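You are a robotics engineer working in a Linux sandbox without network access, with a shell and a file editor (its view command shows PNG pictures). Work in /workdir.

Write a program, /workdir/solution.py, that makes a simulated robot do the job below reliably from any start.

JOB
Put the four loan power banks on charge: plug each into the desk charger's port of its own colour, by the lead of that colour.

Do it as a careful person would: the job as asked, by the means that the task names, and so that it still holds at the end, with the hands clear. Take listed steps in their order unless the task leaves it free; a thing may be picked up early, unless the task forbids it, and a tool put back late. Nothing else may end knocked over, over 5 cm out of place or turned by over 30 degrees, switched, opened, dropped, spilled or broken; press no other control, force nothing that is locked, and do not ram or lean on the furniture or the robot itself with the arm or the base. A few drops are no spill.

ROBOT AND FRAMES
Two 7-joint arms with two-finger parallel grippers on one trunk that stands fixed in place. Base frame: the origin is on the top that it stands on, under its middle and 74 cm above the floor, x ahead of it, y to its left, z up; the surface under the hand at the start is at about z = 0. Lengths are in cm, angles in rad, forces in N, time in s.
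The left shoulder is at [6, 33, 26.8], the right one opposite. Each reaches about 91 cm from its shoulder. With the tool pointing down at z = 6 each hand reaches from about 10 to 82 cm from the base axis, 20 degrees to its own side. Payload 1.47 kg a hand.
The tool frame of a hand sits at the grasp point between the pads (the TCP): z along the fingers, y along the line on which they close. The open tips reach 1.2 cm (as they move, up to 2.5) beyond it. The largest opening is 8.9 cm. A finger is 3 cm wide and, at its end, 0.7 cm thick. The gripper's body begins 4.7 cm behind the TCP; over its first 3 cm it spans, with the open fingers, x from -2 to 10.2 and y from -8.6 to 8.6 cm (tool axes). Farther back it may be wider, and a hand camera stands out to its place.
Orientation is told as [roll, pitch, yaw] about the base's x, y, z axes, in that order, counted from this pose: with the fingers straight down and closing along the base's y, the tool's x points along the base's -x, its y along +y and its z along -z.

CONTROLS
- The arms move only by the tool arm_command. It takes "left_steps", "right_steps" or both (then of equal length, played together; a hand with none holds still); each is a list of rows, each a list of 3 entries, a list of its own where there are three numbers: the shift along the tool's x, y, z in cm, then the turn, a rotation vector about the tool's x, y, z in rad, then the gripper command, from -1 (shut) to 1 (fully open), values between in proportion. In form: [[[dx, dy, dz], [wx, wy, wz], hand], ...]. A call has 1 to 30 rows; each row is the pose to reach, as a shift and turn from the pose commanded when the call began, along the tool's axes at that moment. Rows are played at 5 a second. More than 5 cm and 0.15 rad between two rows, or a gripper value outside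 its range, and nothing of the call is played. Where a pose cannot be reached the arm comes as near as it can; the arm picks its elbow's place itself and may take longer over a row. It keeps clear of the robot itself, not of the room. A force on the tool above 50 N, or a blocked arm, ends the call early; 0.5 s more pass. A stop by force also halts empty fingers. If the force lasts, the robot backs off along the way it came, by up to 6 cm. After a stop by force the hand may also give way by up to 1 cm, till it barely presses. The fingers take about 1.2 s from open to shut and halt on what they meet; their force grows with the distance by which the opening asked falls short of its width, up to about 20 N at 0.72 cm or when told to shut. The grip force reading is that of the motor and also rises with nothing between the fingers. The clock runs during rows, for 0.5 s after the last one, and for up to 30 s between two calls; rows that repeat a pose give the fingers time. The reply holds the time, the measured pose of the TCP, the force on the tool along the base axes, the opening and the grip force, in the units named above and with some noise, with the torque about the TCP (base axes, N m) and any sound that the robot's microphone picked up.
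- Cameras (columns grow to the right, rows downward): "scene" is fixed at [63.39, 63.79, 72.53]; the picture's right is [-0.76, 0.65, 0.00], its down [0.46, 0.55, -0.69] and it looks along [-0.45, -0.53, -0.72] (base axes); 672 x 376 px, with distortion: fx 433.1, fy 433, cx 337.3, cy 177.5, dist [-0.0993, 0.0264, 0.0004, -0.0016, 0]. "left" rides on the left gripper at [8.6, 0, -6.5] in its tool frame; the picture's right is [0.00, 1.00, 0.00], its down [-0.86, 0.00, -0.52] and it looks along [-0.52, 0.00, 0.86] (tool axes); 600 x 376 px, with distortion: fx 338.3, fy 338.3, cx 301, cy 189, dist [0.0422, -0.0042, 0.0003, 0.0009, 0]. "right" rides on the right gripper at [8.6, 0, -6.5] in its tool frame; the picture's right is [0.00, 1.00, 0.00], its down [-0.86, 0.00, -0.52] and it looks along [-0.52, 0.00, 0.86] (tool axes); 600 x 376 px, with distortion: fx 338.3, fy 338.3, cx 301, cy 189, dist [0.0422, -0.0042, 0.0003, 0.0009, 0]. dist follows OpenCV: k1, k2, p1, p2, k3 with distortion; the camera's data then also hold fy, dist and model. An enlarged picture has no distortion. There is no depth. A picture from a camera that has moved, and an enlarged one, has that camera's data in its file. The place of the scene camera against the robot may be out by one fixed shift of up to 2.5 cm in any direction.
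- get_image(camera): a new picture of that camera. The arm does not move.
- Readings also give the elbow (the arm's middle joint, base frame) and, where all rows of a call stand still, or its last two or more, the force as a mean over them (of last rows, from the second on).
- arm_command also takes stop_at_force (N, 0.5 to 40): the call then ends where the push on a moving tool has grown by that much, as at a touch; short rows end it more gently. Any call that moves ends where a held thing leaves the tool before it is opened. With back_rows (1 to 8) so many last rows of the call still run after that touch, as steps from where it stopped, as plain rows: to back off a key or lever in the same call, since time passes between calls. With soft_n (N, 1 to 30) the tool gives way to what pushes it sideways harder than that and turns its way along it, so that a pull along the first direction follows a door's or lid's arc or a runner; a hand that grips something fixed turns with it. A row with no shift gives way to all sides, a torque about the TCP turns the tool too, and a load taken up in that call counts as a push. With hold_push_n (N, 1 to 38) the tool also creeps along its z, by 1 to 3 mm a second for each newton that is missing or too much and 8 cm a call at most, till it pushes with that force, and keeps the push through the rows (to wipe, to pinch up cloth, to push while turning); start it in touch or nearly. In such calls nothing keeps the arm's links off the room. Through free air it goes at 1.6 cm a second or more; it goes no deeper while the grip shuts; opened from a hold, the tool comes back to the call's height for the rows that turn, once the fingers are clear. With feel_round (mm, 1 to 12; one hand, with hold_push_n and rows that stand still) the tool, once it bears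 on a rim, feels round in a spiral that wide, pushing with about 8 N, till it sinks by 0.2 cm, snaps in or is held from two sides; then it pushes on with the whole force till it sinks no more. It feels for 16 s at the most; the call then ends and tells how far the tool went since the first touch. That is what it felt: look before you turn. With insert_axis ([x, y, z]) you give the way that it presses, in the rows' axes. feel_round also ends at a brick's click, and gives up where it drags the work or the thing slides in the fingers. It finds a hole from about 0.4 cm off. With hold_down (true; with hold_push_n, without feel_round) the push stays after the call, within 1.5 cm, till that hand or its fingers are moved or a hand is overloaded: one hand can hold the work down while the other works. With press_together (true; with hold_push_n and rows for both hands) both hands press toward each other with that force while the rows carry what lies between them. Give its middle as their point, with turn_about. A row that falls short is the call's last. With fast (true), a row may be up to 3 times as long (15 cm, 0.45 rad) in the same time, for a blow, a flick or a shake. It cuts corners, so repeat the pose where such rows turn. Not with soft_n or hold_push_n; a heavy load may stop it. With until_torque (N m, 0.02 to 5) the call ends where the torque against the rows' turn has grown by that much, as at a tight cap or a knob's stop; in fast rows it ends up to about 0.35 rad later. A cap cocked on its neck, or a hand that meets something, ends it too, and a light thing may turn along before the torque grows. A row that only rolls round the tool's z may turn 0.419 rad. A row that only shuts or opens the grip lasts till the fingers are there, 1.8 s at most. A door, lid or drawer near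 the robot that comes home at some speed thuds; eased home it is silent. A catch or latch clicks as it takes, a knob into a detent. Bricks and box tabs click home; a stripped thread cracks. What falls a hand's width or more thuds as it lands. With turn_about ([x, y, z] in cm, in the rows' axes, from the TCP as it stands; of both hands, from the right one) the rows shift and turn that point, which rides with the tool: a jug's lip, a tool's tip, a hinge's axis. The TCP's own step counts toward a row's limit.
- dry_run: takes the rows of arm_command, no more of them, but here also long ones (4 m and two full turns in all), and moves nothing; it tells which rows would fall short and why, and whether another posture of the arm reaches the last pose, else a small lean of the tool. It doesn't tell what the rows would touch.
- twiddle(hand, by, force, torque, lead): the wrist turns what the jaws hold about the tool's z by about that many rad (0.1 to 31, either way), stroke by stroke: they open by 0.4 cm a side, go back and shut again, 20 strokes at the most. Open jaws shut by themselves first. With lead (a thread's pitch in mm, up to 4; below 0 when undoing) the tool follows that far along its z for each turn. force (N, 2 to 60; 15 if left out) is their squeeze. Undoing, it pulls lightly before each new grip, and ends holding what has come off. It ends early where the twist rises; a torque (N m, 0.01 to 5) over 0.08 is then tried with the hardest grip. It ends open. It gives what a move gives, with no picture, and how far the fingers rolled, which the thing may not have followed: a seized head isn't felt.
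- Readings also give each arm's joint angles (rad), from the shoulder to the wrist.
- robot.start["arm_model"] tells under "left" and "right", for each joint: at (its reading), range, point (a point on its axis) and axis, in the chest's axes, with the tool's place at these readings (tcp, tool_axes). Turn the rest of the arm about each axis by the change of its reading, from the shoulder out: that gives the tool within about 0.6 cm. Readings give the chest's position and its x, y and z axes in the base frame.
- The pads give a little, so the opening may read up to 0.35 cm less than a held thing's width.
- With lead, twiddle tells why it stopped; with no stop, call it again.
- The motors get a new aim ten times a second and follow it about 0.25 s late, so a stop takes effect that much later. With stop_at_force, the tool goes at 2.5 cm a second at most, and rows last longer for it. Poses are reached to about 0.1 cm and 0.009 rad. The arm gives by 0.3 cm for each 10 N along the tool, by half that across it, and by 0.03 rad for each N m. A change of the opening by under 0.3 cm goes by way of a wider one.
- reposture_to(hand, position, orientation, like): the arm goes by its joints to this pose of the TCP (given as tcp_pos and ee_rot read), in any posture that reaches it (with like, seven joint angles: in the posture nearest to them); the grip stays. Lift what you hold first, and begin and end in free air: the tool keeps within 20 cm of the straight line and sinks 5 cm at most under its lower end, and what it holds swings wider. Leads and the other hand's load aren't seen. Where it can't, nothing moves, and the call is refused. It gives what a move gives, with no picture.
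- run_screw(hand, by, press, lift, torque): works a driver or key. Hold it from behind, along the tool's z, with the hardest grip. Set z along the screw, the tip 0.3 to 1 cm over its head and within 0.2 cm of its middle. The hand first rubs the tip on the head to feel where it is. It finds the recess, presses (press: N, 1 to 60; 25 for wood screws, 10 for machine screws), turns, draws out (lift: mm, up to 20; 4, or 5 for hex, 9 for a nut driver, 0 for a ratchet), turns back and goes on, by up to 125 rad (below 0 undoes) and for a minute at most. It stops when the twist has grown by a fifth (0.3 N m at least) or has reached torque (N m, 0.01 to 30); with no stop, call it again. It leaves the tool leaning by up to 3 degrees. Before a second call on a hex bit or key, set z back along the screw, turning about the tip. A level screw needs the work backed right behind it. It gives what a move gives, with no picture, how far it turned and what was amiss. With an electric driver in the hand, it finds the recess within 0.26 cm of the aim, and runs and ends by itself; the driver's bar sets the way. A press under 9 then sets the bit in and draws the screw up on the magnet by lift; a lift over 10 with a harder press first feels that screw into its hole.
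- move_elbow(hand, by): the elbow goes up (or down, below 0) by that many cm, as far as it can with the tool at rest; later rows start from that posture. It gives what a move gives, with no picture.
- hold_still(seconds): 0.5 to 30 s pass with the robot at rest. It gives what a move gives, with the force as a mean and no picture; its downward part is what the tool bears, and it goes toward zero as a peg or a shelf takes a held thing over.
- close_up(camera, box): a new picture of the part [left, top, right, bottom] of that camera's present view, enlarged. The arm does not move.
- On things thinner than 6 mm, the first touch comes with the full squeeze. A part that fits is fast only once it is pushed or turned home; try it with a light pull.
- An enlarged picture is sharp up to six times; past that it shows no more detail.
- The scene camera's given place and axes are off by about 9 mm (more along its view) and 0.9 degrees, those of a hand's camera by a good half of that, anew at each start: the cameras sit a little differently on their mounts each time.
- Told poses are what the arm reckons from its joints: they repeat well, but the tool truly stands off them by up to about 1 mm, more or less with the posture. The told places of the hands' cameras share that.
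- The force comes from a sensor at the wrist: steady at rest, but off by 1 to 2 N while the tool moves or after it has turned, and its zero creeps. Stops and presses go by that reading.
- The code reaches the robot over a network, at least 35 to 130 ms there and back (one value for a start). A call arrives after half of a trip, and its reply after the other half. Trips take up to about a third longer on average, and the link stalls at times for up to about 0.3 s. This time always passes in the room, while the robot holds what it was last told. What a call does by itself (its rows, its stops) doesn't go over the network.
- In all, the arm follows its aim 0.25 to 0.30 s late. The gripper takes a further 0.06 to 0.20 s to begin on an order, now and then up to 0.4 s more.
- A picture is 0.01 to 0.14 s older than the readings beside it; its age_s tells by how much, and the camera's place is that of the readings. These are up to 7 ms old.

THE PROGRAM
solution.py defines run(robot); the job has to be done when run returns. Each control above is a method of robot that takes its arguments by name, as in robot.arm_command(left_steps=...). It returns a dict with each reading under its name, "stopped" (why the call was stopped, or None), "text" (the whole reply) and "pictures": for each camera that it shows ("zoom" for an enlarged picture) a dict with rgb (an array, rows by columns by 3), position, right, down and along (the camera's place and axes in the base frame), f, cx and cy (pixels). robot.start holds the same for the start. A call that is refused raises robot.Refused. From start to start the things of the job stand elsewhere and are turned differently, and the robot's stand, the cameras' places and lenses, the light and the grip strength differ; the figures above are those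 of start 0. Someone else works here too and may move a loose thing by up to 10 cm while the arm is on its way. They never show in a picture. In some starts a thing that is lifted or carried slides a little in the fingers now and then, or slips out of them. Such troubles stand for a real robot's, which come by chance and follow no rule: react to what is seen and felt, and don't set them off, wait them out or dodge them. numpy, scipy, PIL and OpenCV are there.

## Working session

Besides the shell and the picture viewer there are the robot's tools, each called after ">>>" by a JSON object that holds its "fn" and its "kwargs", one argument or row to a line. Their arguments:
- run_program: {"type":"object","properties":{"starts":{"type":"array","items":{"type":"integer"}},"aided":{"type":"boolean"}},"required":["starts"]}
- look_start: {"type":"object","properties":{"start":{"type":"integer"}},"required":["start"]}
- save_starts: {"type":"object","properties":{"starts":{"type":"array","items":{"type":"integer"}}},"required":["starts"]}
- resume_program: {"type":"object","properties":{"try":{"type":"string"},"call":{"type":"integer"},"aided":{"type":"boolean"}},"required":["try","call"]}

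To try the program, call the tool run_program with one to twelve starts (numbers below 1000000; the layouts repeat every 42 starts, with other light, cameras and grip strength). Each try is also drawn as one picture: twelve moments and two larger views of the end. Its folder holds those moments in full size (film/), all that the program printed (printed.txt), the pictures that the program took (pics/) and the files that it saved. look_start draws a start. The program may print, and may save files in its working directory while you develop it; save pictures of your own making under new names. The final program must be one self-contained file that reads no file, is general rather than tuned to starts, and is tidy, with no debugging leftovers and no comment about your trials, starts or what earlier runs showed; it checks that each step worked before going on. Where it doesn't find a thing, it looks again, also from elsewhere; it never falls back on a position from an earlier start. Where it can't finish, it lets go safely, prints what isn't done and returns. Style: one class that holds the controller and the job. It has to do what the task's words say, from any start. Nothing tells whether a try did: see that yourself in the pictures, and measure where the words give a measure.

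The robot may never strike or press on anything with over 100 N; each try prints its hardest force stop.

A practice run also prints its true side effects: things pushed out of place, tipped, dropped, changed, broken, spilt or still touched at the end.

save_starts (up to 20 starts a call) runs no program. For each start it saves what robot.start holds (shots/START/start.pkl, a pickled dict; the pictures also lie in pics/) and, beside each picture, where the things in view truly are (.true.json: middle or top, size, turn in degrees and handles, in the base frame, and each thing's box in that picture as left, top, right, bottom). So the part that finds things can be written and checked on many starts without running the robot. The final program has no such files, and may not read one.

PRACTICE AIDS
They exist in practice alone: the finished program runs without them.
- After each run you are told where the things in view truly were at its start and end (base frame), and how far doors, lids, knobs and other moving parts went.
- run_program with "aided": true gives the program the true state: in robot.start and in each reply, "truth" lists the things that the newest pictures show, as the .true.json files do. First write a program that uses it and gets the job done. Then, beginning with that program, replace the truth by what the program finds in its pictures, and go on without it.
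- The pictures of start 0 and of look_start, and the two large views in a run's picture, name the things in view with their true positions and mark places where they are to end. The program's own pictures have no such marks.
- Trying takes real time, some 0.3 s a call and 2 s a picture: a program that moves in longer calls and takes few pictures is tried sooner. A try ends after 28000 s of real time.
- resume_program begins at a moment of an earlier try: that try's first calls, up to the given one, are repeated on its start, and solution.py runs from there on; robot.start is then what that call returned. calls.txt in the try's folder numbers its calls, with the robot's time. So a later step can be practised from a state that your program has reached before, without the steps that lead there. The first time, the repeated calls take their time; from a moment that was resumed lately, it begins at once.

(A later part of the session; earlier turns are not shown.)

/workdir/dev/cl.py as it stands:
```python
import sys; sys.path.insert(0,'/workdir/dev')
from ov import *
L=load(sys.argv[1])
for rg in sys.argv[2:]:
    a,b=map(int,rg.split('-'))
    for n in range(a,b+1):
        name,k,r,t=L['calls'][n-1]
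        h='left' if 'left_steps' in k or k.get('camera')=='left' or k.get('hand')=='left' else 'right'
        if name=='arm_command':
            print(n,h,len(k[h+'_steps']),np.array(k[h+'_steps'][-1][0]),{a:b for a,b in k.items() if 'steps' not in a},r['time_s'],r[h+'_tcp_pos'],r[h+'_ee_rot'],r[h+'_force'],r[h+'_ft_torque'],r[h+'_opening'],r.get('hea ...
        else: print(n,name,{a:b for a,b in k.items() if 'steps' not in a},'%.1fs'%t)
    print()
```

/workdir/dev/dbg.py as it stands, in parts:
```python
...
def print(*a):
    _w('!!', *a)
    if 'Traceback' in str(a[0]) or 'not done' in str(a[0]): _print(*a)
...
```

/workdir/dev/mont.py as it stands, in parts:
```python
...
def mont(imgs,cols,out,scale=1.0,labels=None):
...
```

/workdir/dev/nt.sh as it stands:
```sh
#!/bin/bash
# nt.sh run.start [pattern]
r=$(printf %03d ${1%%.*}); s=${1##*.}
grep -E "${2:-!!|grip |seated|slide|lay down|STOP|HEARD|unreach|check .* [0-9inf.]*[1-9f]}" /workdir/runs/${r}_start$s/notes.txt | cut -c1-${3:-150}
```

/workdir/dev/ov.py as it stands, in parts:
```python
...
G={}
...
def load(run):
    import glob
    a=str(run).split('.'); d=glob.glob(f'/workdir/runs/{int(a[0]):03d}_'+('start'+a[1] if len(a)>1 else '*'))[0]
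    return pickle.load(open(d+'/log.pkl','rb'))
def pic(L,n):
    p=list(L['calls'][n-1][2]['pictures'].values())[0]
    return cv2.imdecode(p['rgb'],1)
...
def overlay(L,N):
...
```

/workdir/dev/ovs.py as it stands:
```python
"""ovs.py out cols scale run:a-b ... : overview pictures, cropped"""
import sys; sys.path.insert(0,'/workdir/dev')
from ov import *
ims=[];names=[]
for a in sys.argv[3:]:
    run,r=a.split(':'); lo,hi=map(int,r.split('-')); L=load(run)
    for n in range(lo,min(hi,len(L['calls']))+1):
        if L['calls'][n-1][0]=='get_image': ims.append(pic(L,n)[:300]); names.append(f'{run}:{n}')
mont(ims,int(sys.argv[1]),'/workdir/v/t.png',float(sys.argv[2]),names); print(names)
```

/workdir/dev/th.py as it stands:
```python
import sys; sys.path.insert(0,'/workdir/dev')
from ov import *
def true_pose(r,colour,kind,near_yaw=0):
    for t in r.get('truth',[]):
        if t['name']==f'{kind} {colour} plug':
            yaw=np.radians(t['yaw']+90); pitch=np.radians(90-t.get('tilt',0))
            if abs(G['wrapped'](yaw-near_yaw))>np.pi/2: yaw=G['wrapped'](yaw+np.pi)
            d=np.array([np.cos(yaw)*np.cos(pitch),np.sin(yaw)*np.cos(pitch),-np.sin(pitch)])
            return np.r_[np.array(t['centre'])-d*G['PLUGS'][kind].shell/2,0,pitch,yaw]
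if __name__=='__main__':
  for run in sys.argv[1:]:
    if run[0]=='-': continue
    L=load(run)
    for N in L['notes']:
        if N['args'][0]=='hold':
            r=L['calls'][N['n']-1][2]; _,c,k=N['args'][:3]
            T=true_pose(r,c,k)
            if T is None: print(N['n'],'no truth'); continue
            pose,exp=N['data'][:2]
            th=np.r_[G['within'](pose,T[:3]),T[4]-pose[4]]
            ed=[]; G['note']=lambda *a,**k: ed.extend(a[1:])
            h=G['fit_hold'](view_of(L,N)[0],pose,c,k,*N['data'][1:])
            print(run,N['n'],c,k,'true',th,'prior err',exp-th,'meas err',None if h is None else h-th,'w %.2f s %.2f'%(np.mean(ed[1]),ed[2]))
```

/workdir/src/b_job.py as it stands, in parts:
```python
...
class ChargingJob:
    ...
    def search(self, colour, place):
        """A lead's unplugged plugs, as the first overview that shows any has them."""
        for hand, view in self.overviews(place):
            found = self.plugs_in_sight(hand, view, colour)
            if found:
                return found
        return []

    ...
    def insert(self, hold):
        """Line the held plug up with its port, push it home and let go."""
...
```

>>> {"fn": "run_program", "kwargs": {
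  "starts": [22,31,29,33,16,4],
  "aided": true
}}

```text
start 22: the program ran to its end; ended at 1029 s after 773 calls; force stops 0; side effects: none; picture: runs/019_start22/film.png
truly, at the start (base frame, cm): blue charging lead middle [22.5, 40.3, 0.2]; wide blue plug middle [34.1, 43.0, 0.5], turned -91.0 degrees; small blue plug middle [33.8, 37.0, 0.4], turned -92.0 degrees; red charging lead middle [31.1, 3.9, 0.2]; wide red plug middle [26.5, 11.1, 0.5], turned 25.0 degrees; small red plug middle [32.0, 13.4, 0.4], turned 25.0 degrees; yellow charging lead middle [33.3, -0.7, 0.2]; wide yellow plug middle [39.8, -3.1, 0.5], turned -160.0 degrees; small yellow plug middle [34.1, -5.0, 0.4], turned -160.0 degrees; green charging lead middle [29.2, -32.4, 0.2]; wide green plug middle [40.7, -35.5, 0.5], turned -120.0 degrees; small green plug middle [37.6, -40.7, 0.4], turned -120.0 degrees
truly, at the end (base frame, cm): blue charging lead middle [34.1, -9.3, 2.8]; wide blue plug middle [41.8, -0.1, 4.2], turned -90.0 degrees; small blue plug middle [41.6, -9.5, 4.2], turned -90.0 degrees; red charging lead middle [36.6, 15.2, 2.0]; wide red plug middle [41.8, 6.7, 4.2], turned -90.0 degrees; small red plug middle [41.6, 28.5, 4.2], turned -90.0 degrees; yellow charging lead middle [37.0, 13.6, 2.5]; wide yellow plug middle [41.8, 10.1, 4.2], turned -90.0 degrees; small yellow plug middle [41.6, 19.5, 4.2], turned -90.0 degrees; green charging lead middle [37.8, -4.7, 2.5]; wide green plug middle [41.8, 3.3, 4.2], turned -90.0 degrees; small green plug middle [41.6, -18.5, 4.2], turned -90.0 degrees
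seated 8 real 1559 cpu 33

start 31: the program ran to its end; ended at 633 s after 510 calls; force stops 0; side effects: none; picture: runs/019_start31/film.png
truly, at the start (base frame, cm): blue charging lead middle [43.7, 32.3, 0.2]; wide blue plug middle [55.1, 35.7, 0.5], turned -88.0 degrees; small blue plug middle [55.2, 29.7, 0.4], turned -88.0 degrees; red charging lead middle [30.7, -3.5, 0.2]; wide red plug middle [34.0, 8.0, 0.5], turned -31.0 degrees; small red plug middle [39.1, 4.8, 0.4], turned -31.0 degrees; yellow charging lead middle [41.4, -7.3, 4.0]; wide yellow plug middle [38.3, -18.3, 0.5], turned 144.0 degrees; small yellow plug middle [33.6, -14.6, 0.4], turned 144.0 degrees; green charging lead middle [31.1, -53.1, 0.2]; wide green plug middle [41.9, -48.0, 0.5], turned -79.0 degrees; small green plug middle [42.8, -53.9, 0.4], turned -79.0 degrees
truly, at the end (base frame, cm): blue charging lead middle [33.5, -17.4, 3.5]; wide blue plug middle [41.8, -10.1, 4.2], turned -90.0 degrees; small blue plug middle [41.6, -19.5, 4.2], turned -90.0 degrees; red charging lead middle [34.2, 8.9, 2.2]; wide red plug middle [41.8, -3.3, 4.2], turned -90.0 degrees; small red plug middle [41.6, 18.5, 4.2], turned -90.0 degrees; yellow charging lead middle [36.0, 7.2, 5.4]; wide yellow plug middle [41.8, 0.1, 4.2], turned -90.0 degrees; small yellow plug middle [41.6, 9.5, 4.3], turned -90.0 degrees; green charging lead middle [36.8, -17.5, 2.5]; wide green plug middle [41.8, -6.7, 4.2], turned -90.0 degrees; small green plug middle [41.6, -28.5, 4.2], turned -90.0 degrees
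seated 8 real 1091 cpu 19

start 29: the program ran to its end; ended at 486 s after 391 calls; force stops 0; side effects: none; picture: runs/019_start29/film.png
truly, at the start (base frame, cm): blue charging lead middle [42.0, 36.7, 0.2]; wide blue plug middle [49.7, 45.9, 0.5], turned -55.0 degrees; small blue plug middle [53.0, 40.9, 0.4], turned -55.0 degrees; red charging lead middle [33.2, -2.4, 0.2]; wide red plug middle [34.1, 9.5, 0.5], turned -19.0 degrees; small red plug middle [39.7, 7.4, 0.4], turned -19.0 degrees; yellow charging lead middle [36.3, -15.6, 0.2]; wide yellow plug middle [38.7, -27.9, 0.5], turned 176.0 degrees; small yellow plug middle [32.7, -27.3, 0.4], turned 176.0 degrees; green charging lead middle [33.2, -39.2, 0.2]; wide green plug middle [44.3, -43.5, 0.5], turned -126.0 degrees; small green plug middle [40.7, -48.3, 0.4], turned -126.0 degrees
truly, at the end (base frame, cm): blue charging lead middle [35.0, -13.8, 3.8]; wide blue plug middle [41.8, -5.1, 4.2], turned -90.0 degrees; small blue plug middle [41.6, -14.6, 4.2], turned 90.0 degrees; red charging lead middle [34.8, 9.3, 2.8]; wide red plug middle [41.8, 1.7, 4.2], turned -90.0 degrees; small red plug middle [41.6, 23.5, 4.2], turned -90.0 degrees; yellow charging lead middle [31.9, 10.5, 2.1]; wide yellow plug middle [41.8, 5.1, 4.2], turned -90.0 degrees; small yellow plug middle [41.6, 14.5, 4.2], turned -90.0 degrees; green charging lead middle [37.8, -12.4, 2.3]; wide green plug middle [41.8, -1.7, 4.2], turned -90.0 degrees; small green plug middle [41.6, -23.5, 4.2], turned -90.0 degrees
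seated 8 real 885 cpu 16

start 33: the program ran to its end; ended at 520 s after 409 calls; force stops 0; side effects: none; picture: runs/019_start33/film.png
truly, at the start (base frame, cm): blue charging lead middle [38.4, 44.2, 0.2]; wide blue plug middle [49.9, 41.2, 0.5], turned -119.0 degrees; small blue plug middle [46.9, 36.1, 0.4], turned -119.0 degrees; red charging lead middle [32.8, 12.6, 0.2]; wide red plug middle [33.9, 24.5, 0.5], turned -20.0 degrees; small red plug middle [39.5, 22.3, 0.4], turned -20.0 degrees; yellow charging lead middle [36.1, -2.9, 0.2]; wide yellow plug middle [40.2, -14.8, 0.5], turned 174.0 degrees; small yellow plug middle [34.2, -13.9, 0.4], turned 174.0 degrees; green charging lead middle [31.2, -46.9, 0.2]; wide green plug middle [41.7, -41.1, 0.5], turned -76.0 degrees; small green plug middle [43.0, -46.9, 0.4], turned -76.0 degrees
truly, at the end (base frame, cm): blue charging lead middle [34.8, -14.6, 2.6]; wide blue plug middle [41.8, -5.1, 4.2], turned -90.0 degrees; small blue plug middle [41.6, -14.5, 4.2], turned -90.0 degrees; red charging lead middle [34.4, 9.7, 2.3]; wide red plug middle [41.8, 1.7, 4.2], turned -90.0 degrees; small red plug middle [41.6, 23.5, 4.2], turned -90.0 degrees; yellow charging lead middle [35.0, 7.3, 2.4]; wide yellow plug middle [41.8, 5.1, 4.2], turned -90.0 degrees; small yellow plug middle [41.6, 14.5, 4.2], turned -90.0 degrees; green charging lead middle [37.9, -12.3, 2.7]; wide green plug middle [41.8, -1.7, 4.2], turned -90.0 degrees; small green plug middle [41.6, -23.5, 4.2], turned -90.0 degrees
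seated 8 real 926 cpu 16

start 16: the program ran to its end; ended at 495 s after 371 calls; force stops 0; side effects: none; picture: runs/019_start16/film.png
truly, at the start (base frame, cm): blue charging lead middle [28.9, 24.2, 0.2]; wide blue plug middle [40.8, 22.4, 0.5], turned -113.0 degrees; small blue plug middle [38.3, 17.0, 0.4], turned -113.0 degrees; red charging lead middle [24.8, -8.6, 0.2]; small red plug middle [21.5, 2.7, 0.4], turned 31.0 degrees; yellow charging lead middle [36.3, -19.0, 0.2]; wide yellow plug middle [32.9, -31.6, 0.5], turned 145.0 degrees; small yellow plug middle [28.1, -28.0, 0.4], turned 145.0 degrees; green charging lead middle [40.1, -49.8, 0.2]; wide green plug middle [50.6, -44.1, 0.5], turned -76.0 degrees; small green plug middle [51.9, -49.9, 0.4], turned -76.0 degrees
truly, at the end (base frame, cm): blue charging lead middle [34.3, -24.9, 3.0]; wide blue plug middle [41.7, -15.1, 4.2], turned -90.0 degrees; small blue plug middle [41.6, -24.5, 4.2], turned -90.0 degrees; red charging lead middle [34.9, -0.6, 2.2]; wide red plug middle [41.8, -8.3, 4.2], turned -90.0 degrees; small red plug middle [41.6, 13.5, 4.2], turned -90.0 degrees; yellow charging lead middle [35.1, -4.2, 1.7]; wide yellow plug middle [41.8, -4.9, 4.2], turned -90.0 degrees; small yellow plug middle [41.6, 4.5, 4.2], turned -90.0 degrees; green charging lead middle [37.3, -22.5, 2.5]; wide green plug middle [41.8, -11.7, 4.2], turned -90.0 degrees; small green plug middle [41.6, -33.5, 4.2], turned -90.0 degrees
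seated 8 real 814 cpu 15

start 4: the program ran to its end; ended at 452 s after 352 calls; force stops 0; side effects: none; picture: runs/019_start4/film.png
truly, at the start (base frame, cm): blue charging lead middle [31.7, 45.3, 0.2]; wide blue plug middle [42.7, 40.4, 0.5], turned -128.0 degrees; small blue plug middle [38.8, 35.8, 0.4], turned -128.0 degrees; red charging lead middle [34.1, -6.4, 0.2]; wide red plug middle [30.2, 1.8, 0.5], turned 37.0 degrees; small red plug middle [35.1, 5.3, 0.4], turned 37.0 degrees; yellow charging lead middle [33.2, -18.5, 0.2]; wide yellow plug middle [32.8, -30.5, 0.5], turned 163.0 degrees; small yellow plug middle [27.1, -28.6, 0.4], turned 163.0 degrees; green charging lead middle [25.7, -36.5, 0.2]; wide green plug middle [38.5, -36.1, 0.5], turned -122.0 degrees; small green plug middle [35.2, -41.2, 0.4], turned -122.0 degrees
truly, at the end (base frame, cm): blue charging lead middle [35.0, -19.6, 2.6]; wide blue plug middle [41.7, -10.1, 4.2], turned -90.0 degrees; small blue plug middle [41.6, -19.5, 4.2], turned -90.0 degrees; red charging lead middle [35.4, 5.3, 2.7]; wide red plug middle [41.8, -3.3, 4.2], turned -90.0 degrees; small red plug middle [41.6, 18.5, 4.2], turned -90.0 degrees; yellow charging lead middle [31.3, 2.0, 2.2]; wide yellow plug middle [41.8, 0.1, 4.2], turned -90.0 degrees; small yellow plug middle [41.5, 9.2, 4.2], turned -79.0 degrees; green charging lead middle [35.5, -14.2, 2.5]; wide green plug middle [41.8, -6.7, 4.2], turned -90.0 degrees; small green plug middle [41.6, -28.5, 4.2], turned -90.0 degrees
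seated 8 real 835 cpu 14
```

```bash
cd /workdir; cat > dev/story.py <<'E'
import sys,re,glob
for run in sys.argv[1:]:
    a=run.split('.')
    for d in sorted(glob.glob(f'/workdir/runs/{int(a[0]):03d}_'+('start'+a[1] if len(a)>1 else '*'))):
        out=[];hov='';ins='';pk=''
        for l in open(d+'/notes.txt'):
            m=re.match(r'\[(\d+) (\d+)s\] (.*)',l)
            if not m: continue
            n,t,s=m.groups(); w=s.replace('[',' ').replace(']',' ').split()
            if w[0]=='hover': hov='%s%s %s x%.1f%s'%(w[1][0],w[2][0],w[3][0].upper(),float(w[10]),' lean%.2f'%float(w[7]) if abs(float(w[7]))>0.01 else '')
            elif w[0]=='inspect': ins=('' if abs(float(w[6]))<0.15 and float(w[5])<0.7 else ' r%.2f z%.1f'%(float(w[6]),float(w[5])))+(' m'+w[9] if float(w[9])>0.04 else '')
            elif w[0]=='picked': pk=' o'+w[8]+(' h%.2f'%float(w[4]) if float(w[4])>0.12 else '')
            elif w[0]=='seated':
                pr=re.search(r'\(.*?\)',s).group(); out.append((f'{n}:{hov}{ins}{pk} IN' if ins or 'x0' not in hov else f'{w[1][0]}{w[2][0]}')+('' if pr=='(0, 0.07)' else pr)); ins=pk=''
            elif s.startswith('lay down'): out.append(f'{n}:{hov}{ins}{pk} LAY'); ins=pk=''
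            elif s.startswith('slide'): out.append(f'{n}:slide {w[2][0]}{w[3][0]}')
            elif w[0]=='tug': out.append(f'{n}:TUG')
            elif s.startswith('hand over'): pk+=' HAND'+w[7]
            elif w[0] in('!!','HEARD','STOP') and 'all four' not in s: out.append(f'{n}:{hov if pk or ins else ""}{ins}{pk} <{s[3:75]}>'); ins=pk=''
        print(d[-11:],t+'s:',' | '.join(out))
E
python3 dev/story.py 19
```

```text
019_start16 495s: rs | rw | yw | 157:ys R x0.8 r-0.16 z0.2 o1.28 IN | 182:gs R x0.8 o1.28 LAY | gs | 237:gw R x-1.4 o1.6 LAY | gw | 294:bs R x0.8 r-0.20 z0.2 o1.28 LAY | bw | 355:bs R x0.8 r-0.18 z0.4 o1.25 IN
019_start22 1030s: rs | rw | ys | 159:yw L x-1.4 o1.6 LAY | 186:yw L x-1.4 lean0.30 r0.44 z0.9 o1.6 LAY | 213:yw L x-1.4 o1.6 LAY | 240:yw L x-1.4 o1.6 LAY | 266:yw L x-1.4 o1.6 LAY | 292:yw L x-1.4 o1.6 LAY | 318:yw L x-1.4 o1.6 LAY | 344:yw L x-1.4 o1.6 LAY | 370:yw L x-1.4 o1.6 LAY | gs | gw | bw | bs | 521:yw R x-1.4 o1.6 LAY | 548:yw R x-1.4 o1.6 LAY | 576:yw L x-1.4 o1.6 LAY | 602:yw L x-1.4 o1.6 LAY | 628:yw L x-1.4 o1.6 LAY | 654:yw L x-1.4 o1.6 LAY | 677:yw L x-1.4 o1.6 LAY | 703:yw L x-1.4 o1.6 LAY | 726:yw L x-1.4 o1.6 LAY | yw
019_start29 486s: 53:slide rs | rs | 109:rw L x0.8 o1.59 h0.20 LAY | rw | 146:slide yw | yw | ys | gs | gw | 289:bs L x0.8 r-0.18 z0.4 o1.29 LAY | bw | 345:bs L x-1.4 r-0.15 z0.4 o1.29 LAY | bs
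019_start31 633s: rs | 101:rw L x2.0 o1.65 h0.16 LAY | rw | ys | 184:yw R x-1.4 o1.6 LAY | yw | 240:gs R x0.8 o1.27 LAY | gs | gw | 325:bs L x0.8 r0.23 z0.5 o1.27 LAY | bw | 388:bs L x2.1 r1.58 z0.2 m0.062 o1.27 h0.23 LAY | 392: <RD pop> | 396: <small red plug: it has come loose> | 426:bs L x2.1 m0.044 o1.32 h0.23 LAY | bs | rs
019_start33 520s: rw | 99:rs L x2.1 o1.28 LAY | rs | ys | 164:slide yw | yw | 221:gs R x0.8 o1.24 LAY | 252:gs R x0.8 r0.19 z0.3 o1.28 IN | gw | 307:bs L x0.8 o1.28 LAY | bw | 363:bs L x2.1 o1.28 h0.27 LAY | bs
/019_start4 452s: rs | rw | yw | ys | gs | gw | 248:bs L x0.8 r-0.23 z0.4 o1.28 LAY | 275:bw L x0.8 o1.59 LAY | bw | 336:bs R x0.8 r-0.30 z0.3 o1.33 IN
```

```bash
cd /workdir && cat > dev/iv.py <<'E'
"""iv.py cols scale run:n ... -> last inspect view(s) before call n (suffix a = all three)"""
import sys; sys.path.insert(0,'/workdir/dev')
from ov import *
ims=[];nm=[];C={}
for a in sys.argv[3:]:
    run,n=a.split(':'); L=C.setdefault(run,None) or load(run); C[run]=L
    Ns=[N for N in L['notes'] if N['args'][0]=='inspect' and N['n']<=int(n.rstrip('a'))]
    Ns=[N for N in Ns if N['plug'][0] is Ns[-1]['plug'][0]] if n.endswith('a') else Ns[-1:]
    for N in Ns: ims.append(cv2.convertScaleAbs(overlay(L,N),alpha=1.3)[:,90:510]); nm.append(f"{run}:{N['n']}")
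mont(ims,int(sys.argv[1]),'/workdir/v/t.png',float(sys.argv[2]),nm)
E
python3 dev/iv.py 5 0.7 19.22:240 19.22:654 19.16:182 19.16:237 19.29:345 19.31:101 19.31:240 19.33:221 19.33:363 19.4:275; grep -h room runs/019_start{16,31,33}/notes.txt | cut -c1-70 | tr '\n' ' ' | sed 's/, /,/g; s/ [0-9]*s\] room//g'
```

```text
[53 [(1,0),(1,0),(1,0),(1,0)] [63 [(1,0),(1,0),(1,0),(1,0)] [81 [(1,0),(1,0),(1,0),(1,0)] [91 [(1,0),(1,0),(1,0),(1,0)] [110 [(1,0),(1,0),(1,0),(1,0)] [120 [(1,0),(1,0),(1,0),(1,0)] [138 [(1,0),(1,0),(1,0),(1,0)] [145 [(1,0),(1,0),(1,0),(1,0)] [164 [(1,0),(1,0),(1,0),(1,0)] [174 [(1,0),(1,0),(1,0),(1,0)] [191 [(1,0),(1,0),(1,0),(1,0)] [201 [(1,0),(1,0),(1,0),(1,0)] [219 [(0,0),(0,0),(1,0),(0,0)] [229 [(0,0),(0,0),(1,0),(0,0)] [245 [(1,0),(1,0),(1,0),(1,0)] [255 [(1,0),(1,0),(1,0),(1,0)] [275 [(1,0),(0,0),(1,0)] [286 [(1,0),(0,0),(1,0)] [303 [(1,0),(1,0),(1,0),(1,0)] [313 [(1,0),(1,0),(1,0),(1,0)] [332 [(1,0),(1,0),(1,0),(1,0)] [343 [(1,0),(1,0),(1,0),(1,0)] [55 [(1,0),(1,0),(0,0),(1,0)] [65 [(1,0),(1,0),(0,0),(1,0)] [83 [(1,2),(1,2),(1,2),(1,1)] [93 [(1,2),(1,2),(1,2),(1,1)] [109 [(1,0),(1,0),(1,0),(1,0)] [119 [(1,0),(1,0),(1,0),(1,0)] [138 [(1,0),(1,0),(1,0),(1,0)] [148 [(1,0),(1,0),(1,0),(1,0)] [166 [(0,0),(0,0),(1,0),(0,0)] [176 [(0,0),(0,0),(1,0),(0,2)] [192 [(1,0),(1,0),(1,0),(1,0)] [202 [(1,0),(1,0),(1,0),(1,0)] [222 [(1,0),(1,0),(1,0),(1,0)] [232 [(1,0),(1,0),(1,0),(1,0)] [249 [(1,0),(1,0),(1,0),(1,0)] [259 [(1,0),(1,0),(1,0),(1,0)] [277 [(1,0),(1,0),(1,0),(1,0)] [287 [(1,0),(1,0),(1,0),(1,0)] [307 [(1,0),(1,0),(1,0)] [317 [(1,0),(1,0),(1,0)] [334 [(1,0),(1,0),(1,0),(1,0)] [344 [(1,0),(1,0),(1,0),(1,0)] [370 [(1,2),(1,2),(1,2),(1,2)] [379 [(1,2),(1,2),(1,2),(1,2)] [408 [(1,2),(1,2),(1,2),(1,2)] [418 [(1,2),(1,2),(1,2),(1,0)] [434 [(1,0),(1,0),(1,0),(1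,0)] [444 [(1,0),(1,0),(1,0),(1,0)] [473 [(1,0),(1,0),(1,0),(1,0)] [483 [(1,0),(1,0),(1,0),(1,0)] [53 [(1,0),(1,0),(1,0),(1,0)] [63 [(1,0),(1,0),(1,0),(1,0)] [81 [(0,0),(0,0),(0,0),(1,0)] [91 [(0,0),(0,0),(0,0),(1,0)] [107 [(1,0),(1,0),(1,0),(1,0)] [117 [(1,0),(1,0),(1,0),(1,0)] [136 [(1,0),(1,0),(1,0),(1,0)] [146 [(1,0),(1,0),(1,0),(1,0)] [164 [(0,0),(0,0),(0,0),(0,0)] [173 [(1,0),(1,0),(1,0),(1,0)] [183 [(1,0),(1,0),(1,0),(1,0)] [203 [(1,0),(1,0),(1,0),(1,0)] [213 [(1,0),(1,0),(1,0),(1,0)] [230 [(1,0),(1,0),(1,0),(1,0)] [240 [(1,0),(1,0),(1,0),(1,0)] [258 [(1,0),(1,0),(1,0),(1,0)] [268 [(1,0),(1,0),(1,0),(1,0)] [289 [(1,0),(1,0),(1,0)] [299 [(1,0),(1,0),(1,0)] [316 [(1,0),(1,0),(1,0),(1,0)] [326 [(1,0),(1,0),(1,0),(1,0)] [345 [(1,2),(1,2),(1,0),(1,2)] [355 [(1,2),(1,2),(1,2),(1,1)] [371 [(1,0),(1,0),(1,0),(1,0)] [381 [(1,0),(1,0),(1,0),(1,0)] 
```

View /workdir/v/t.png

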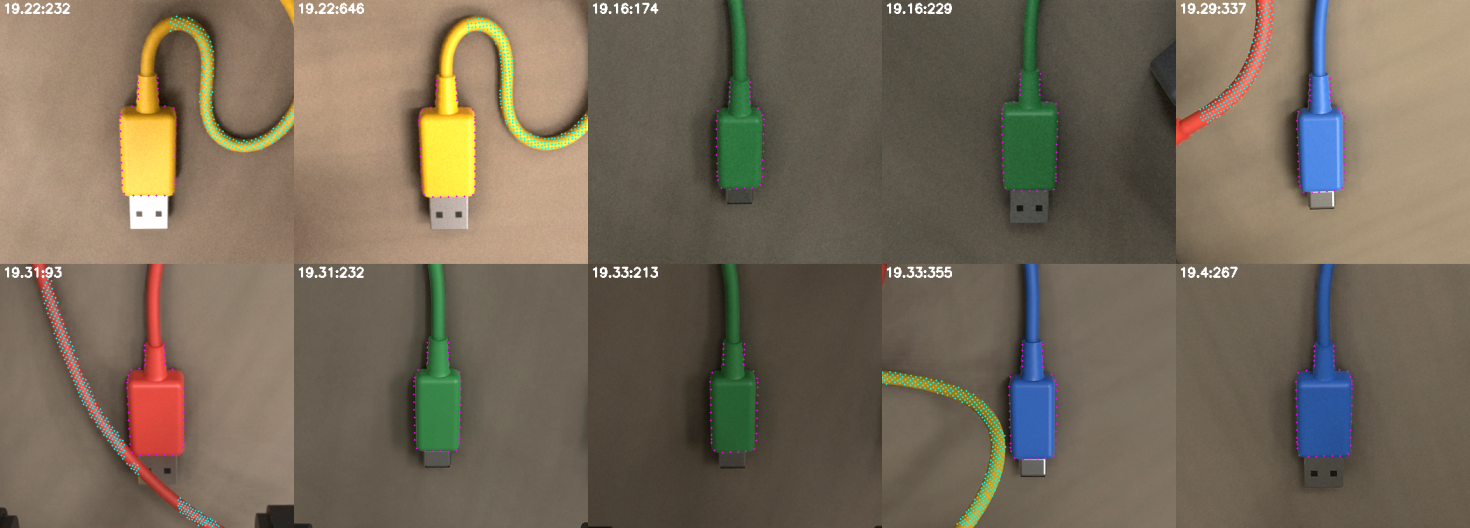

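```bash
cd /workdir && cat > dev/track.py <<'E'
import sys; sys.path.insert(0,'/workdir/dev')
from ov import *
L=load(sys.argv[1]); last=None
for n,(name,k,r,t) in enumerate(L['calls'],1):
    for T in r.get('truth',[]):
        if T['name']==sys.argv[2]:
            cur=np.r_[T['centre'],T['yaw']/20,T.get('tilt',90)/20]
            if last is None or np.abs(cur-last).max()>0.12: print(n,name,T['centre'],T['yaw'],T.get('tilt')); last=cur
            ln=n
print('last seen',ln)
E
python3 dev/track.py 19.4 "small yellow plug"; dev/nt.sh 19.4 'check|press|seated yel|hold yel' 130 | sed -n '3,12p;16,40p'; python3 dev/cl.py 19.31 383-392 | cut -c1-200; python3 dev/ovs.py 3 0.8 19.31:366-370 19.31:392-396 19.31:403-408 19.4:158-175 19.4:336-345
```

```text
1 reposture_to [27.1, -28.6, 0.4] 163.0 90
152 arm_command [38.4, 9.5, 4.2] -90.0 91
154 arm_command [39.7, 9.6, 4.2] -90.0 91
156 arm_command [40.4, 9.6, 4.3] -90.0 91
157 arm_command [41.0, 9.6, 4.2] -89.0 90
158 arm_command [40.5, 9.6, 4.3] -90.0 91
159 arm_command [38.5, 9.5, 4.2] -90.0 91
161 arm_command [40.1, 9.5, 4.1] -90.0 92
163 arm_command [40.6, 9.5, 4.2] -90.0 92
164 arm_command [41.6, 9.5, 4.2] -90.0 91
331 arm_command [41.5, 9.2, 4.2] -79.0 90
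last seen 352
[128 143s] hold yellow wide [ 0.821 -0.049 -2.303  0.025] [ 0.037 -0.049  0.038  0.011]
[132 150s] press 18 1.294 snap [-0.3, 0.0, -2.5]
[132 150s] seated yellow wide right (0, 0.07) [ 0.094 -0.028 -0.036]
[153 178s] hold yellow small [ 0.866 -0.065 -2.383  0.026] [ 0.034 -0.065  0.035 -0.004]
[157 184s] press 18 0.169  [-2.4, -0.4, 0.9]
[160 187s] hold yellow small [ 0.697 -0.065 -2.196  0.044] [0.    0.    0.183 0.018]
[164 193s] press 18 0.656 snap [-0.7, -1.0, -0.3]
[165 196s] press 26 0.675 snap [-0.8, -0.2, 0.2]
[165 196s] seated yellow small right (0, 0.07) [-0.025 -0.034  0.027]
[194 229s] press 18 0.752 snap [-1.4, -0.2, -0.5]
[341 444s] check red small 0.0
[342 444s] check red wide 0.0
[343 444s] check yellow wide 0.0
[344 444s] check yellow small 0.0
[348 449s] check blue wide 0.0
[349 449s] check blue small 0.0
[350 449s] check green small 0.0
[351 449s] check green wide 0.0
383 dry_run {} 0.2s
384 left 7 [ 0.006  0.022 11.57 ] {} 478.8 [30.62, 13.55, 4.46] [0.0, -0.005, -1.848] [-0.2, 0.0, 0.2] [-0.01, -0.05, -0.05] 1.93   2.1s
385 left 9 [0.016 0.006 1.812] {'stop_at_force': 4} 481.3 [30.69, 13.55, 2.82] [0.0, -0.005, -1.848] [-0.1, 0.7, 2.3] [-0.05, 0.06, 0.0] 1.88  stopped in row 9 (left hand): the force on the tool chang
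386 left 2 [0. 0. 0.] {} 482.9 [30.71, 13.54, 2.85] [0.0, -0.005, -1.848] [1.0, -0.3, 1.3] [-0.03, 0.03, 0.01] 1.27   3.3s
387 left 4 [-0.001  0.    -5.983] {} 484.3 [30.69, 13.59, 8.75] [-0.002, -0.004, -1.846] [-0.2, 0.5, -0.6] [-0.05, -0.03, 0.01] 1.27   3.6s
388 left 10 [-15.404   0.672   0.005] {'stop_at_force': 6} 488.5 [28.99, 6.3, 8.78] [0.003, -0.005, -1.869] [1.6, 1.5, -0.3] [0.1, 0.05, 0.04] 1.27  stopped in row 6 (left hand): the force on the tool
389 left 11 [0.   0.   4.98] {'stop_at_force': 5} 491.3 [29.0, 6.32, 3.85] [0.005, -0.007, -1.869] [0.7, 1.4, 1.0] [-0.01, -0.06, 0.02] 1.27   9.0s
390 left 8 [0.   0.   1.24] {'stop_at_force': 3} 493.5 [28.97, 6.34, 2.86] [0.005, -0.005, -1.869] [1.0, 1.5, 0.6] [0.04, -0.07, 0.04] 1.27  stopped in row 8 (left hand): the force on the tool changed
391 left 2 [0. 0. 0.] {} 494.9 [28.97, 6.36, 2.87] [0.005, -0.005, -1.869] [0.1, 0.6, -0.1] [0.06, -0.03, 0.03] 2.08   3.4s
392 left 9 [  0.25    0.    -13.138] {} 497.2 [28.99, 6.66, 15.99] [0.005, -0.005, -1.869] [0.3, 0.1, -0.9] [0.04, -0.01, 0.0] 2.08 pop  5.4s

['19.31:366', '19.31:369', '19.31:407', '19.4:170']
```

View /workdir/v/t.png

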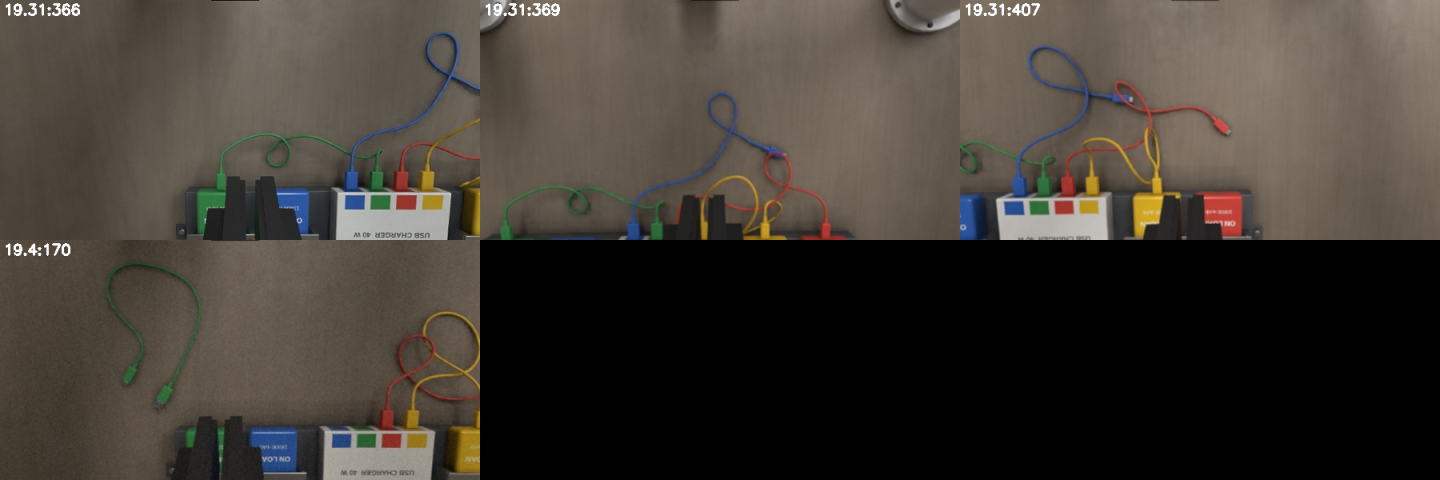

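```bash
cd /workdir && python3 dev/cl.py 19.4 298-308 326-336 | grep -v "close_up\|dry_run" | cut -c1-175; python3 - <<'E'
import sys; sys.path.insert(0,'dev')
from ov import *
L=load('19.4')
print([n for n,(a,k,r,t) in enumerate(L['calls'],1) if n>164 and any(T['name']=='small yellow plug' for T in r.get('truth',[]))])
print([n for n,(a,k,r,t) in enumerate(L['calls'],1) if n>250 and a=='get_image'])
ims=[pic(L,n) for n,(a,k,r,t) in enumerate(L['calls'],1) if n>275 and a=='get_image']
ims+=[overlay(L,N) for N in L['notes'] if N['n']==344]
import glob
ims+=[cv2.imread(sorted(glob.glob('runs/019_start4/film/*'))[-1])]
mont([cv2.resize(i,(600,376)) for i in ims],3,'v/t.png',0.8,['']*len(ims))
E
```

```text
298 left 7 [ 0.071 -0.022 11.61 ] {} 376.9 [32.05, 37.98, 4.42] [0.0, 0.004, -0.113] [-0.4, 0.4, 0.2] [-0.06, -0.06, 0.0] 2.73   3.0s
299 left 9 [-0.015  0.007  1.8  ] {'stop_at_force': 4} 379.3 [32.05, 38.0, 2.59] [0.0, 0.004, -0.113] [-0.5, -0.1, 0.1] [0.02, -0.09, 0.0] 2.73   3.8s
300 left 2 [0. 0. 0.] {} 381.0 [32.05, 38.0, 2.59] [0.0, 0.004, -0.113] [-0.1, -0.6, -0.1] [0.09, -0.02, 0.0] 1.59   2.6s
301 left 30 [ -9.925 -47.298  -3.754] {} 387.6 [36.81, -10.15, 6.36] [0.0, -0.007, 0.0] [0.0, -0.1, -0.3] [0.02, -0.02, -0.01] 1.59   20.9s
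302 left 1 [0. 0. 0.] {} 388.5 [36.78, -10.14, 6.33] [0.0, -0.007, 0.0] [0.5, -0.1, 0.0] [0.02, 0.08, 0.0] 1.59   2.1s
304 left 3 [-1.369 -0.062  0.003] {} 389.9 [38.15, -10.15, 6.31] [0.0, -0.019, 0.001] [0.2, -0.4, -0.4] [0.07, 0.03, 0.0] 1.59   5.0s
306 left 2 [-0.62   0.015 -0.058] {} 391.1 [38.72, -10.12, 6.41] [0.0, -0.019, 0.001] [0.1, -0.3, 0.0] [0.06, 0.01, 0.0] 1.59   3.0s
307 left 21 [-2.896  0.001  0.049] {'stop_at_force': 18} 395.1 [40.39, -10.13, 6.33] [-0.002, -0.011, -0.003] [3.9, -1.9, -2.7] [-0.06, 0.03, -0.05] 1.59 snap stopped in row 1
308 left 2 [0. 0. 0.] {} 396.8 [40.4, -10.12, 6.32] [-0.002, -0.011, -0.003] [-0.5, 0.3, 0.1] [-0.04, -0.08, 0.0] 2.41   2.3s

326 reposture_to {'hand': 'right', 'position': [26.743836610199438, 9.337204239908553, 16.0], 'orientation': [0.0, 0.0, 0.9919354302220862], 'like': [2.3152072149675766, -0.3,
328 right 7 [ 0.051 -0.014 11.59 ] {} 417.1 [26.74, 9.26, 4.44] [-0.002, 0.002, 0.992] [-0.2, 0.1, -0.7] [-0.03, -0.06, -0.07] 2.61   2.1s
329 right 9 [-0.021  0.013  1.806] {'stop_at_force': 4} 419.5 [26.76, 9.33, 2.62] [-0.002, 0.002, 0.992] [-0.1, -0.1, 0.2] [0.02, -0.01, 0.01] 2.61   3.0s
330 right 2 [0. 0. 0.] {} 425.4 [26.77, 9.34, 2.64] [-0.002, 0.002, 0.992] [0.2, -0.1, 0.8] [0.01, -0.01, 0.01] 1.33   17.1s
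331 right 23 [ 18.272 -24.781  -3.82 ] {} 430.6 [37.44, -19.6, 6.59] [-0.005, -0.03, -0.002] [-0.5, -0.1, 0.3] [0.06, -0.04, 0.07] 1.28   18.1s
333 right 3 [-1.24   0.096  0.194] {} 432.0 [38.72, -19.44, 6.41] [-0.004, -0.044, -0.002] [0.1, 0.1, 0.4] [0.02, 0.06, 0.05] 1.28   4.0s
335 right 2 [-0.599  0.01   0.05 ] {} 433.2 [39.26, -19.5, 6.38] [-0.004, -0.044, 0.0] [0.0, 0.0, 0.6] [0.03, 0.05, 0.05] 1.28   2.2s
336 right 17 [-2.367  0.002  0.103] {'stop_at_force': 18} 436.5 [40.38, -19.49, 6.34] [-0.001, -0.033, 0.002] [-0.8, 0.1, -0.1] [0.01, 0.02, -0.01] 1.28 snap stopped in row 14

[165, 166, 167, 168, 169, 170, 171, 172, 173, 174, 175, 176, 177, 178, 179, 180, 181, 182, 183, 184, 185, 186, 187, 188, 189, 190, 191, 192, 193, 194, 195, 196, 197, 198, 199, 200, 201, 202, 203, 204, 205, 206, 207, 208, 209, 210, 211, 212, 213, 214, 215, 216, 217, 218, 219, 220, 221, 222, 223, 224, 225, 226, 227, 228, 229, 230, 231, 232, 233, 234, 235, 236, 237, 238, 239, 240, 241, 242, 243, 244, 245, 246, 247, 248, 249, 250, 251, 252, 253, 254, 255, 256, 257, 258, 259, 260, 261, 262, 263, 264, 265, 266, 267, 268, 269, 270, 271, 272, 273, 274, 275, 276, 277, 278, 279, 280, 281, 282, 283, 284, 285, 286, 287, 288, 289, 290, 291, 292, 293, 294, 295, 296, 297, 298, 299, 300, 301, 302, 303, 304, 305, 306, 307, 308, 309, 310, 311, 312, 313, 314, 315, 316, 317, 318, 319, 320, 321, 322, 323, 324, 325, 326, 327, 328, 329, 330, 331, 332, 333, 334, 335, 336, 337, 338, 339, 340, 341, 342, 343, 344, 345, 346, 347, 348, 349, 350, 351, 352]
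[255, 282, 312]
```

View /workdir/v/t.png

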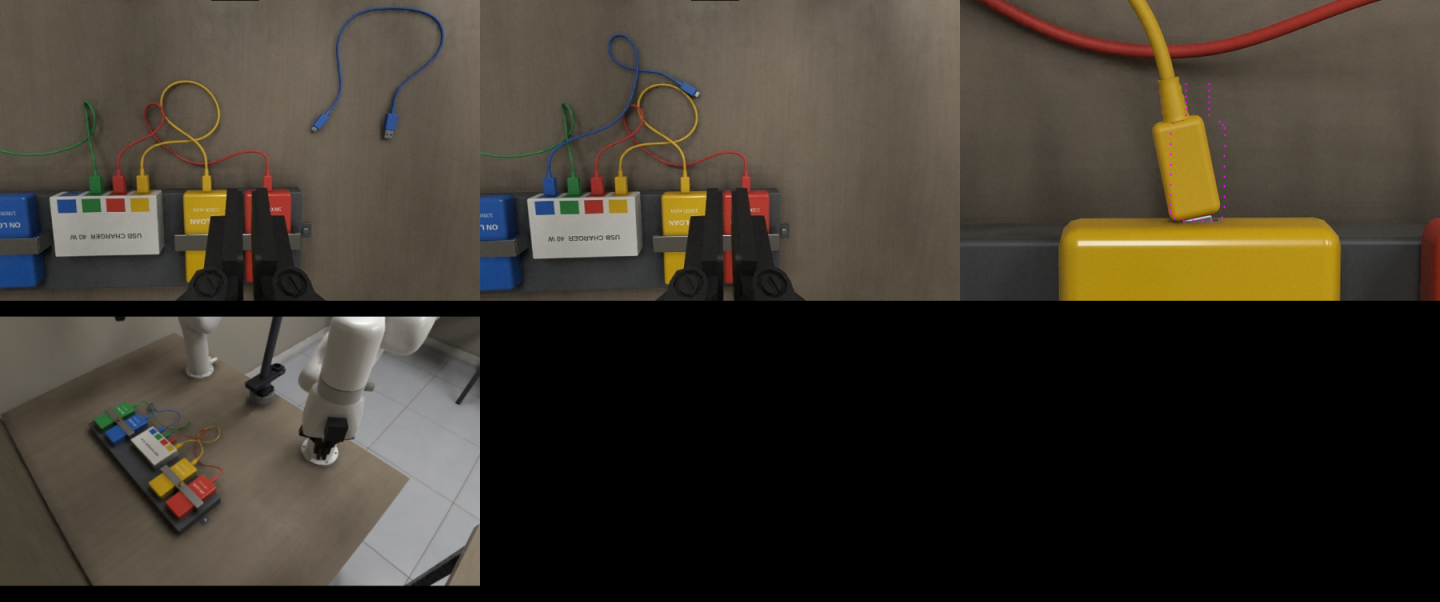

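```bash
cd /workdir && dev/nt.sh 19.4 'room|rolls' | tail -3; python3 dev/iv.py 5 0.7 19.4:330a 19.31:385a 19.31:426a; cat > dev/ti.py <<'E'
import sys,glob; sys.path.insert(0,'/workdir/dev')
from th import *
for run in sys.argv[1:]:
    L=load(run); last=None; E=[]
    for N in L['notes']:
        if N['args'][0]=='inspect' and N['plug'][0] is not last:
            last=p=N['plug'][0]; T=true_pose(L['calls'][N['n']-1][2],*N['args'][1:3],p[5])
            if T is None: continue
            E.append(np.r_[G['within'](T,p[:3]),p[3],p[4]-T[4],G['wrapped'](p[5]-T[5]),N['args'][4]])
    E=np.array(E); print(run,len(E),'med',np.median(E,0).round(3),'mad',(1.48*np.median(abs(E-np.median(E,0)),0)).round(3))
E
python3 dev/ti.py 17.16 17.4 17.31 17.33 19.16 19.4 19.31 19.33 19.29 19.22
```

```text
[313 402s] room [(1, 2), (1, 2), (1, 2), (1, 2)]
[324 412s] rolls [(0.042, -0.78), (0.036, -0.3), (0.04, 0.34), (0.06, 1.79)]
[324 412s] room [(1, 2), (1, 2), (1, 2), (1, 2)]
17.16 14 med [-0.009  0.054 -0.139  0.016  0.032  0.003  0.018] mad [0.052 0.08  0.101 0.094 0.024 0.011 0.006]
17.4 13 med [ 0.077  0.033 -0.097  0.09   0.023  0.007  0.018] mad [0.092 0.056 0.229 0.095 0.045 0.011 0.006]
17.31 12 med [ 0.053  0.104 -0.055  0.024  0.008  0.     0.015] mad [0.077 0.12  0.088 0.223 0.028 0.024 0.008]
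17.33 14 med [ 0.056  0.061 -0.126 -0.008  0.004 -0.003  0.012] mad [0.064 0.027 0.066 0.059 0.029 0.009 0.003]
19.16 11 med [-0.02   0.043 -0.11  -0.012  0.006 -0.003  0.022] mad [0.082 0.119 0.095 0.123 0.005 0.013 0.003]
19.4 10 med [ 0.03   0.092 -0.125 -0.023  0.007  0.001  0.021] mad [0.031 0.03  0.106 0.073 0.013 0.009 0.004]
19.31 15 med [ 0.057  0.057 -0.081  0.053  0.003  0.003  0.019] mad [0.085 0.087 0.046 0.073 0.016 0.01  0.009]
19.33 12 med [ 0.038  0.053 -0.065 -0.002  0.004 -0.001  0.018] mad [0.047 0.065 0.086 0.115 0.009 0.008 0.003]
19.29 11 med [-0.029  0.02  -0.036  0.002  0.007 -0.003  0.021] mad [0.04  0.056 0.063 0.014 0.012 0.005 0.008]
19.22 26 med [ 0.008  0.039 -0.021  0.002  0.002  0.     0.017] mad [0.101 0.064 0.049 0.035 0.006 0.005 0.003]
```

View /workdir/v/t.png

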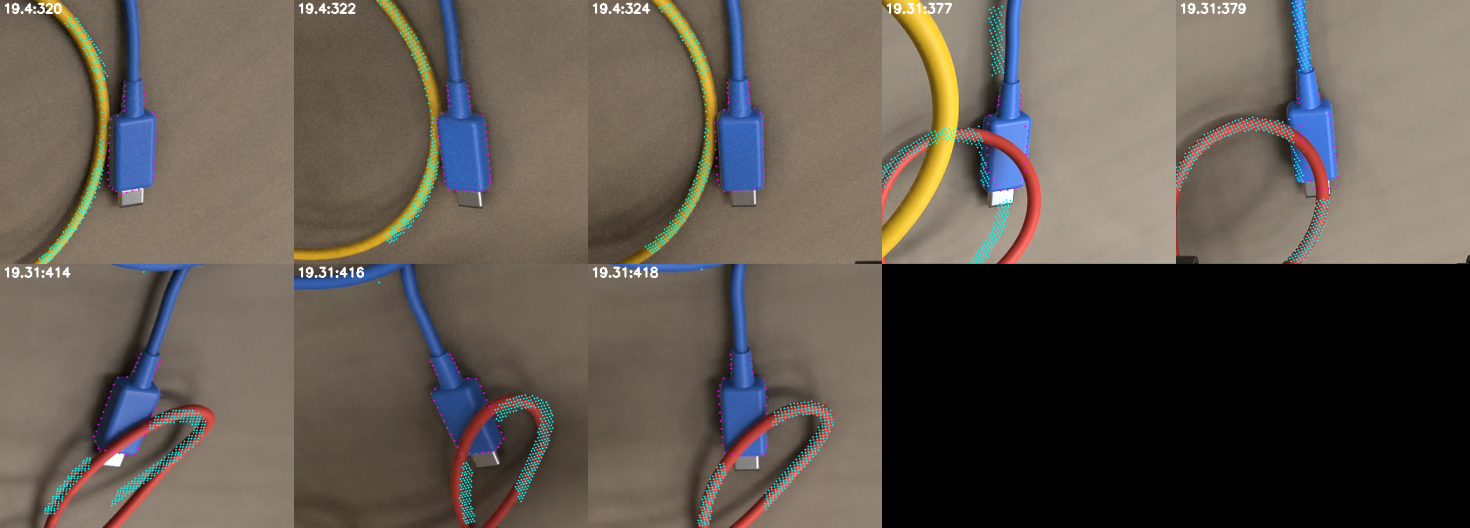

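```bash
cd /workdir && python3 - <<'E'
import sys,pickle,glob; sys.path.insert(0,'dev')
from ov import *
st=pickle.load(open('shots/0/start.pkl','rb'))
v=G['make_view'](st['pictures']['scene'],np.zeros(6),G['WHITE'])
print(G['on_level'](v,[(348,130),(383,132),(364,139)],0.0))
for d in sorted(glob.glob('runs/01[679]_*')):
    run=d[5:8]+'.'+d.split('start')[1]; L=load(run)
    def T(n,name):
        t=[t for t in L['calls'][n][2].get('truth',[]) if t['name']==name]; return np.array(t[0]['centre']) if t else None
    for n,(a,k,r,t) in enumerate(L['calls']):
        w,s=T(n,'wide blue plug'),T(n,'small blue plug')
        if w is None or s is None: continue
        if 'snap' in str(r.get('heard')) and max(w[2],s[2])>4 and max(w[0],s[0])>41:
            f,m,nm=(w,s,'small') if w[2]>4 else (s,w,'wide')
            b=T(n-9,nm+' blue plug')
            print(run,'first',f[:2],'mate from',b[:2],'to',m,'dist',np.linalg.norm(m[:2]-f[:2]).round(1)); break
E
```

```text
[[ 4.99  -1.03   0.   ]
 [-1.444  5.429  0.   ]
 [ 4.222  4.288  0.   ]]
016.1 first [ 41.8 -15.2] mate from [32.4 26.9] to [24.9 -0.3  0.4] dist 22.5
016.11 first [41.8  4.9] mate from [32.  51.6] to [30.8 42.5  0.4] dist 39.2
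016.16 first [ 41.7 -15.1] mate from [30.8 11.3] to [28.2  1.6  0.4] dist 21.5
016.28 first [41.8  4.9] mate from [35.5 37.2] to [37.9 35.3  0.4] dist 30.6
016.3 first [41.8 -5.1] mate from [34.6 24.1] to [31.5 18.6  0.7] dist 25.8
016.7 first [ 41.8 -10.2] mate from [33.4 37.6] to [34.5 22.3  0.4] dist 33.3
016.8 first [41.8 -5.1] mate from [35.4 39.7] to [27.  14.5  0.4] dist 24.6
017.0 first [41.8 -5.1] mate from [31.  28.3] to [27.9 12.5  0.4] dist 22.4
017.1 first [ 41.8 -15.2] mate from [32.4 26.9] to [24.9  0.9  0.4] dist 23.3
017.16 first [ 41.7 -15.1] mate from [30.9 11.3] to [28.5  2.4  0.4] dist 21.9
017.21 first [41.8  4.9] mate from [34.3 51.3] to [36.6 42.5  0.5] dist 38.0
017.22 first [41.8 -0.1] mate from [33.8 37. ] to [30.3 28.5  0.8] dist 30.8
017.28 first [41.8  4.9] mate from [35.5 37.2] to [37.8 35.3  0.4] dist 30.7
017.29 first [41.8 -5.2] mate from [33.6 46.5] to [24.7 -3.3  0.4] dist 17.2
017.3 first [41.8 -5.1] mate from [34.5 24.1] to [34.4 19.9  0.5] dist 26.1
017.33 first [41.8 -5.1] mate from [30.7 27. ] to [26.3 25.1  0.5] dist 33.9
017.4 first [ 41.8 -10.1] mate from [33.5 30.3] to [25.3  6.4  0.4] dist 23.3
017.9 first [41.8 -5.1] mate from [33.9 38.8] to [35.7 32.1  0.4] dist 37.7
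019.16 first [ 41.7 -15.1] mate from [30.8 11.1] to [28.4  0.5  0.4] dist 20.5
019.22 first [41.8 -0.1] mate from [33.8 37. ] to [28.  18.9  0.4] dist 23.5
019.29 first [41.8 -5.1] mate from [35.9 31.3] to [37.4 27.1  0.4] dist 32.5
019.31 first [ 41.8 -10.1] mate from [34.  19.7] to [30.1 11.9  0.5] dist 24.9
019.33 first [41.8 -5.1] mate from [33.2 26.7] to [28.2 11.3  0.4] dist 21.3
019.4 first [ 41.7 -10.1] mate from [32.8 26.9] to [27.3 10.3  0.4] dist 25.0
```

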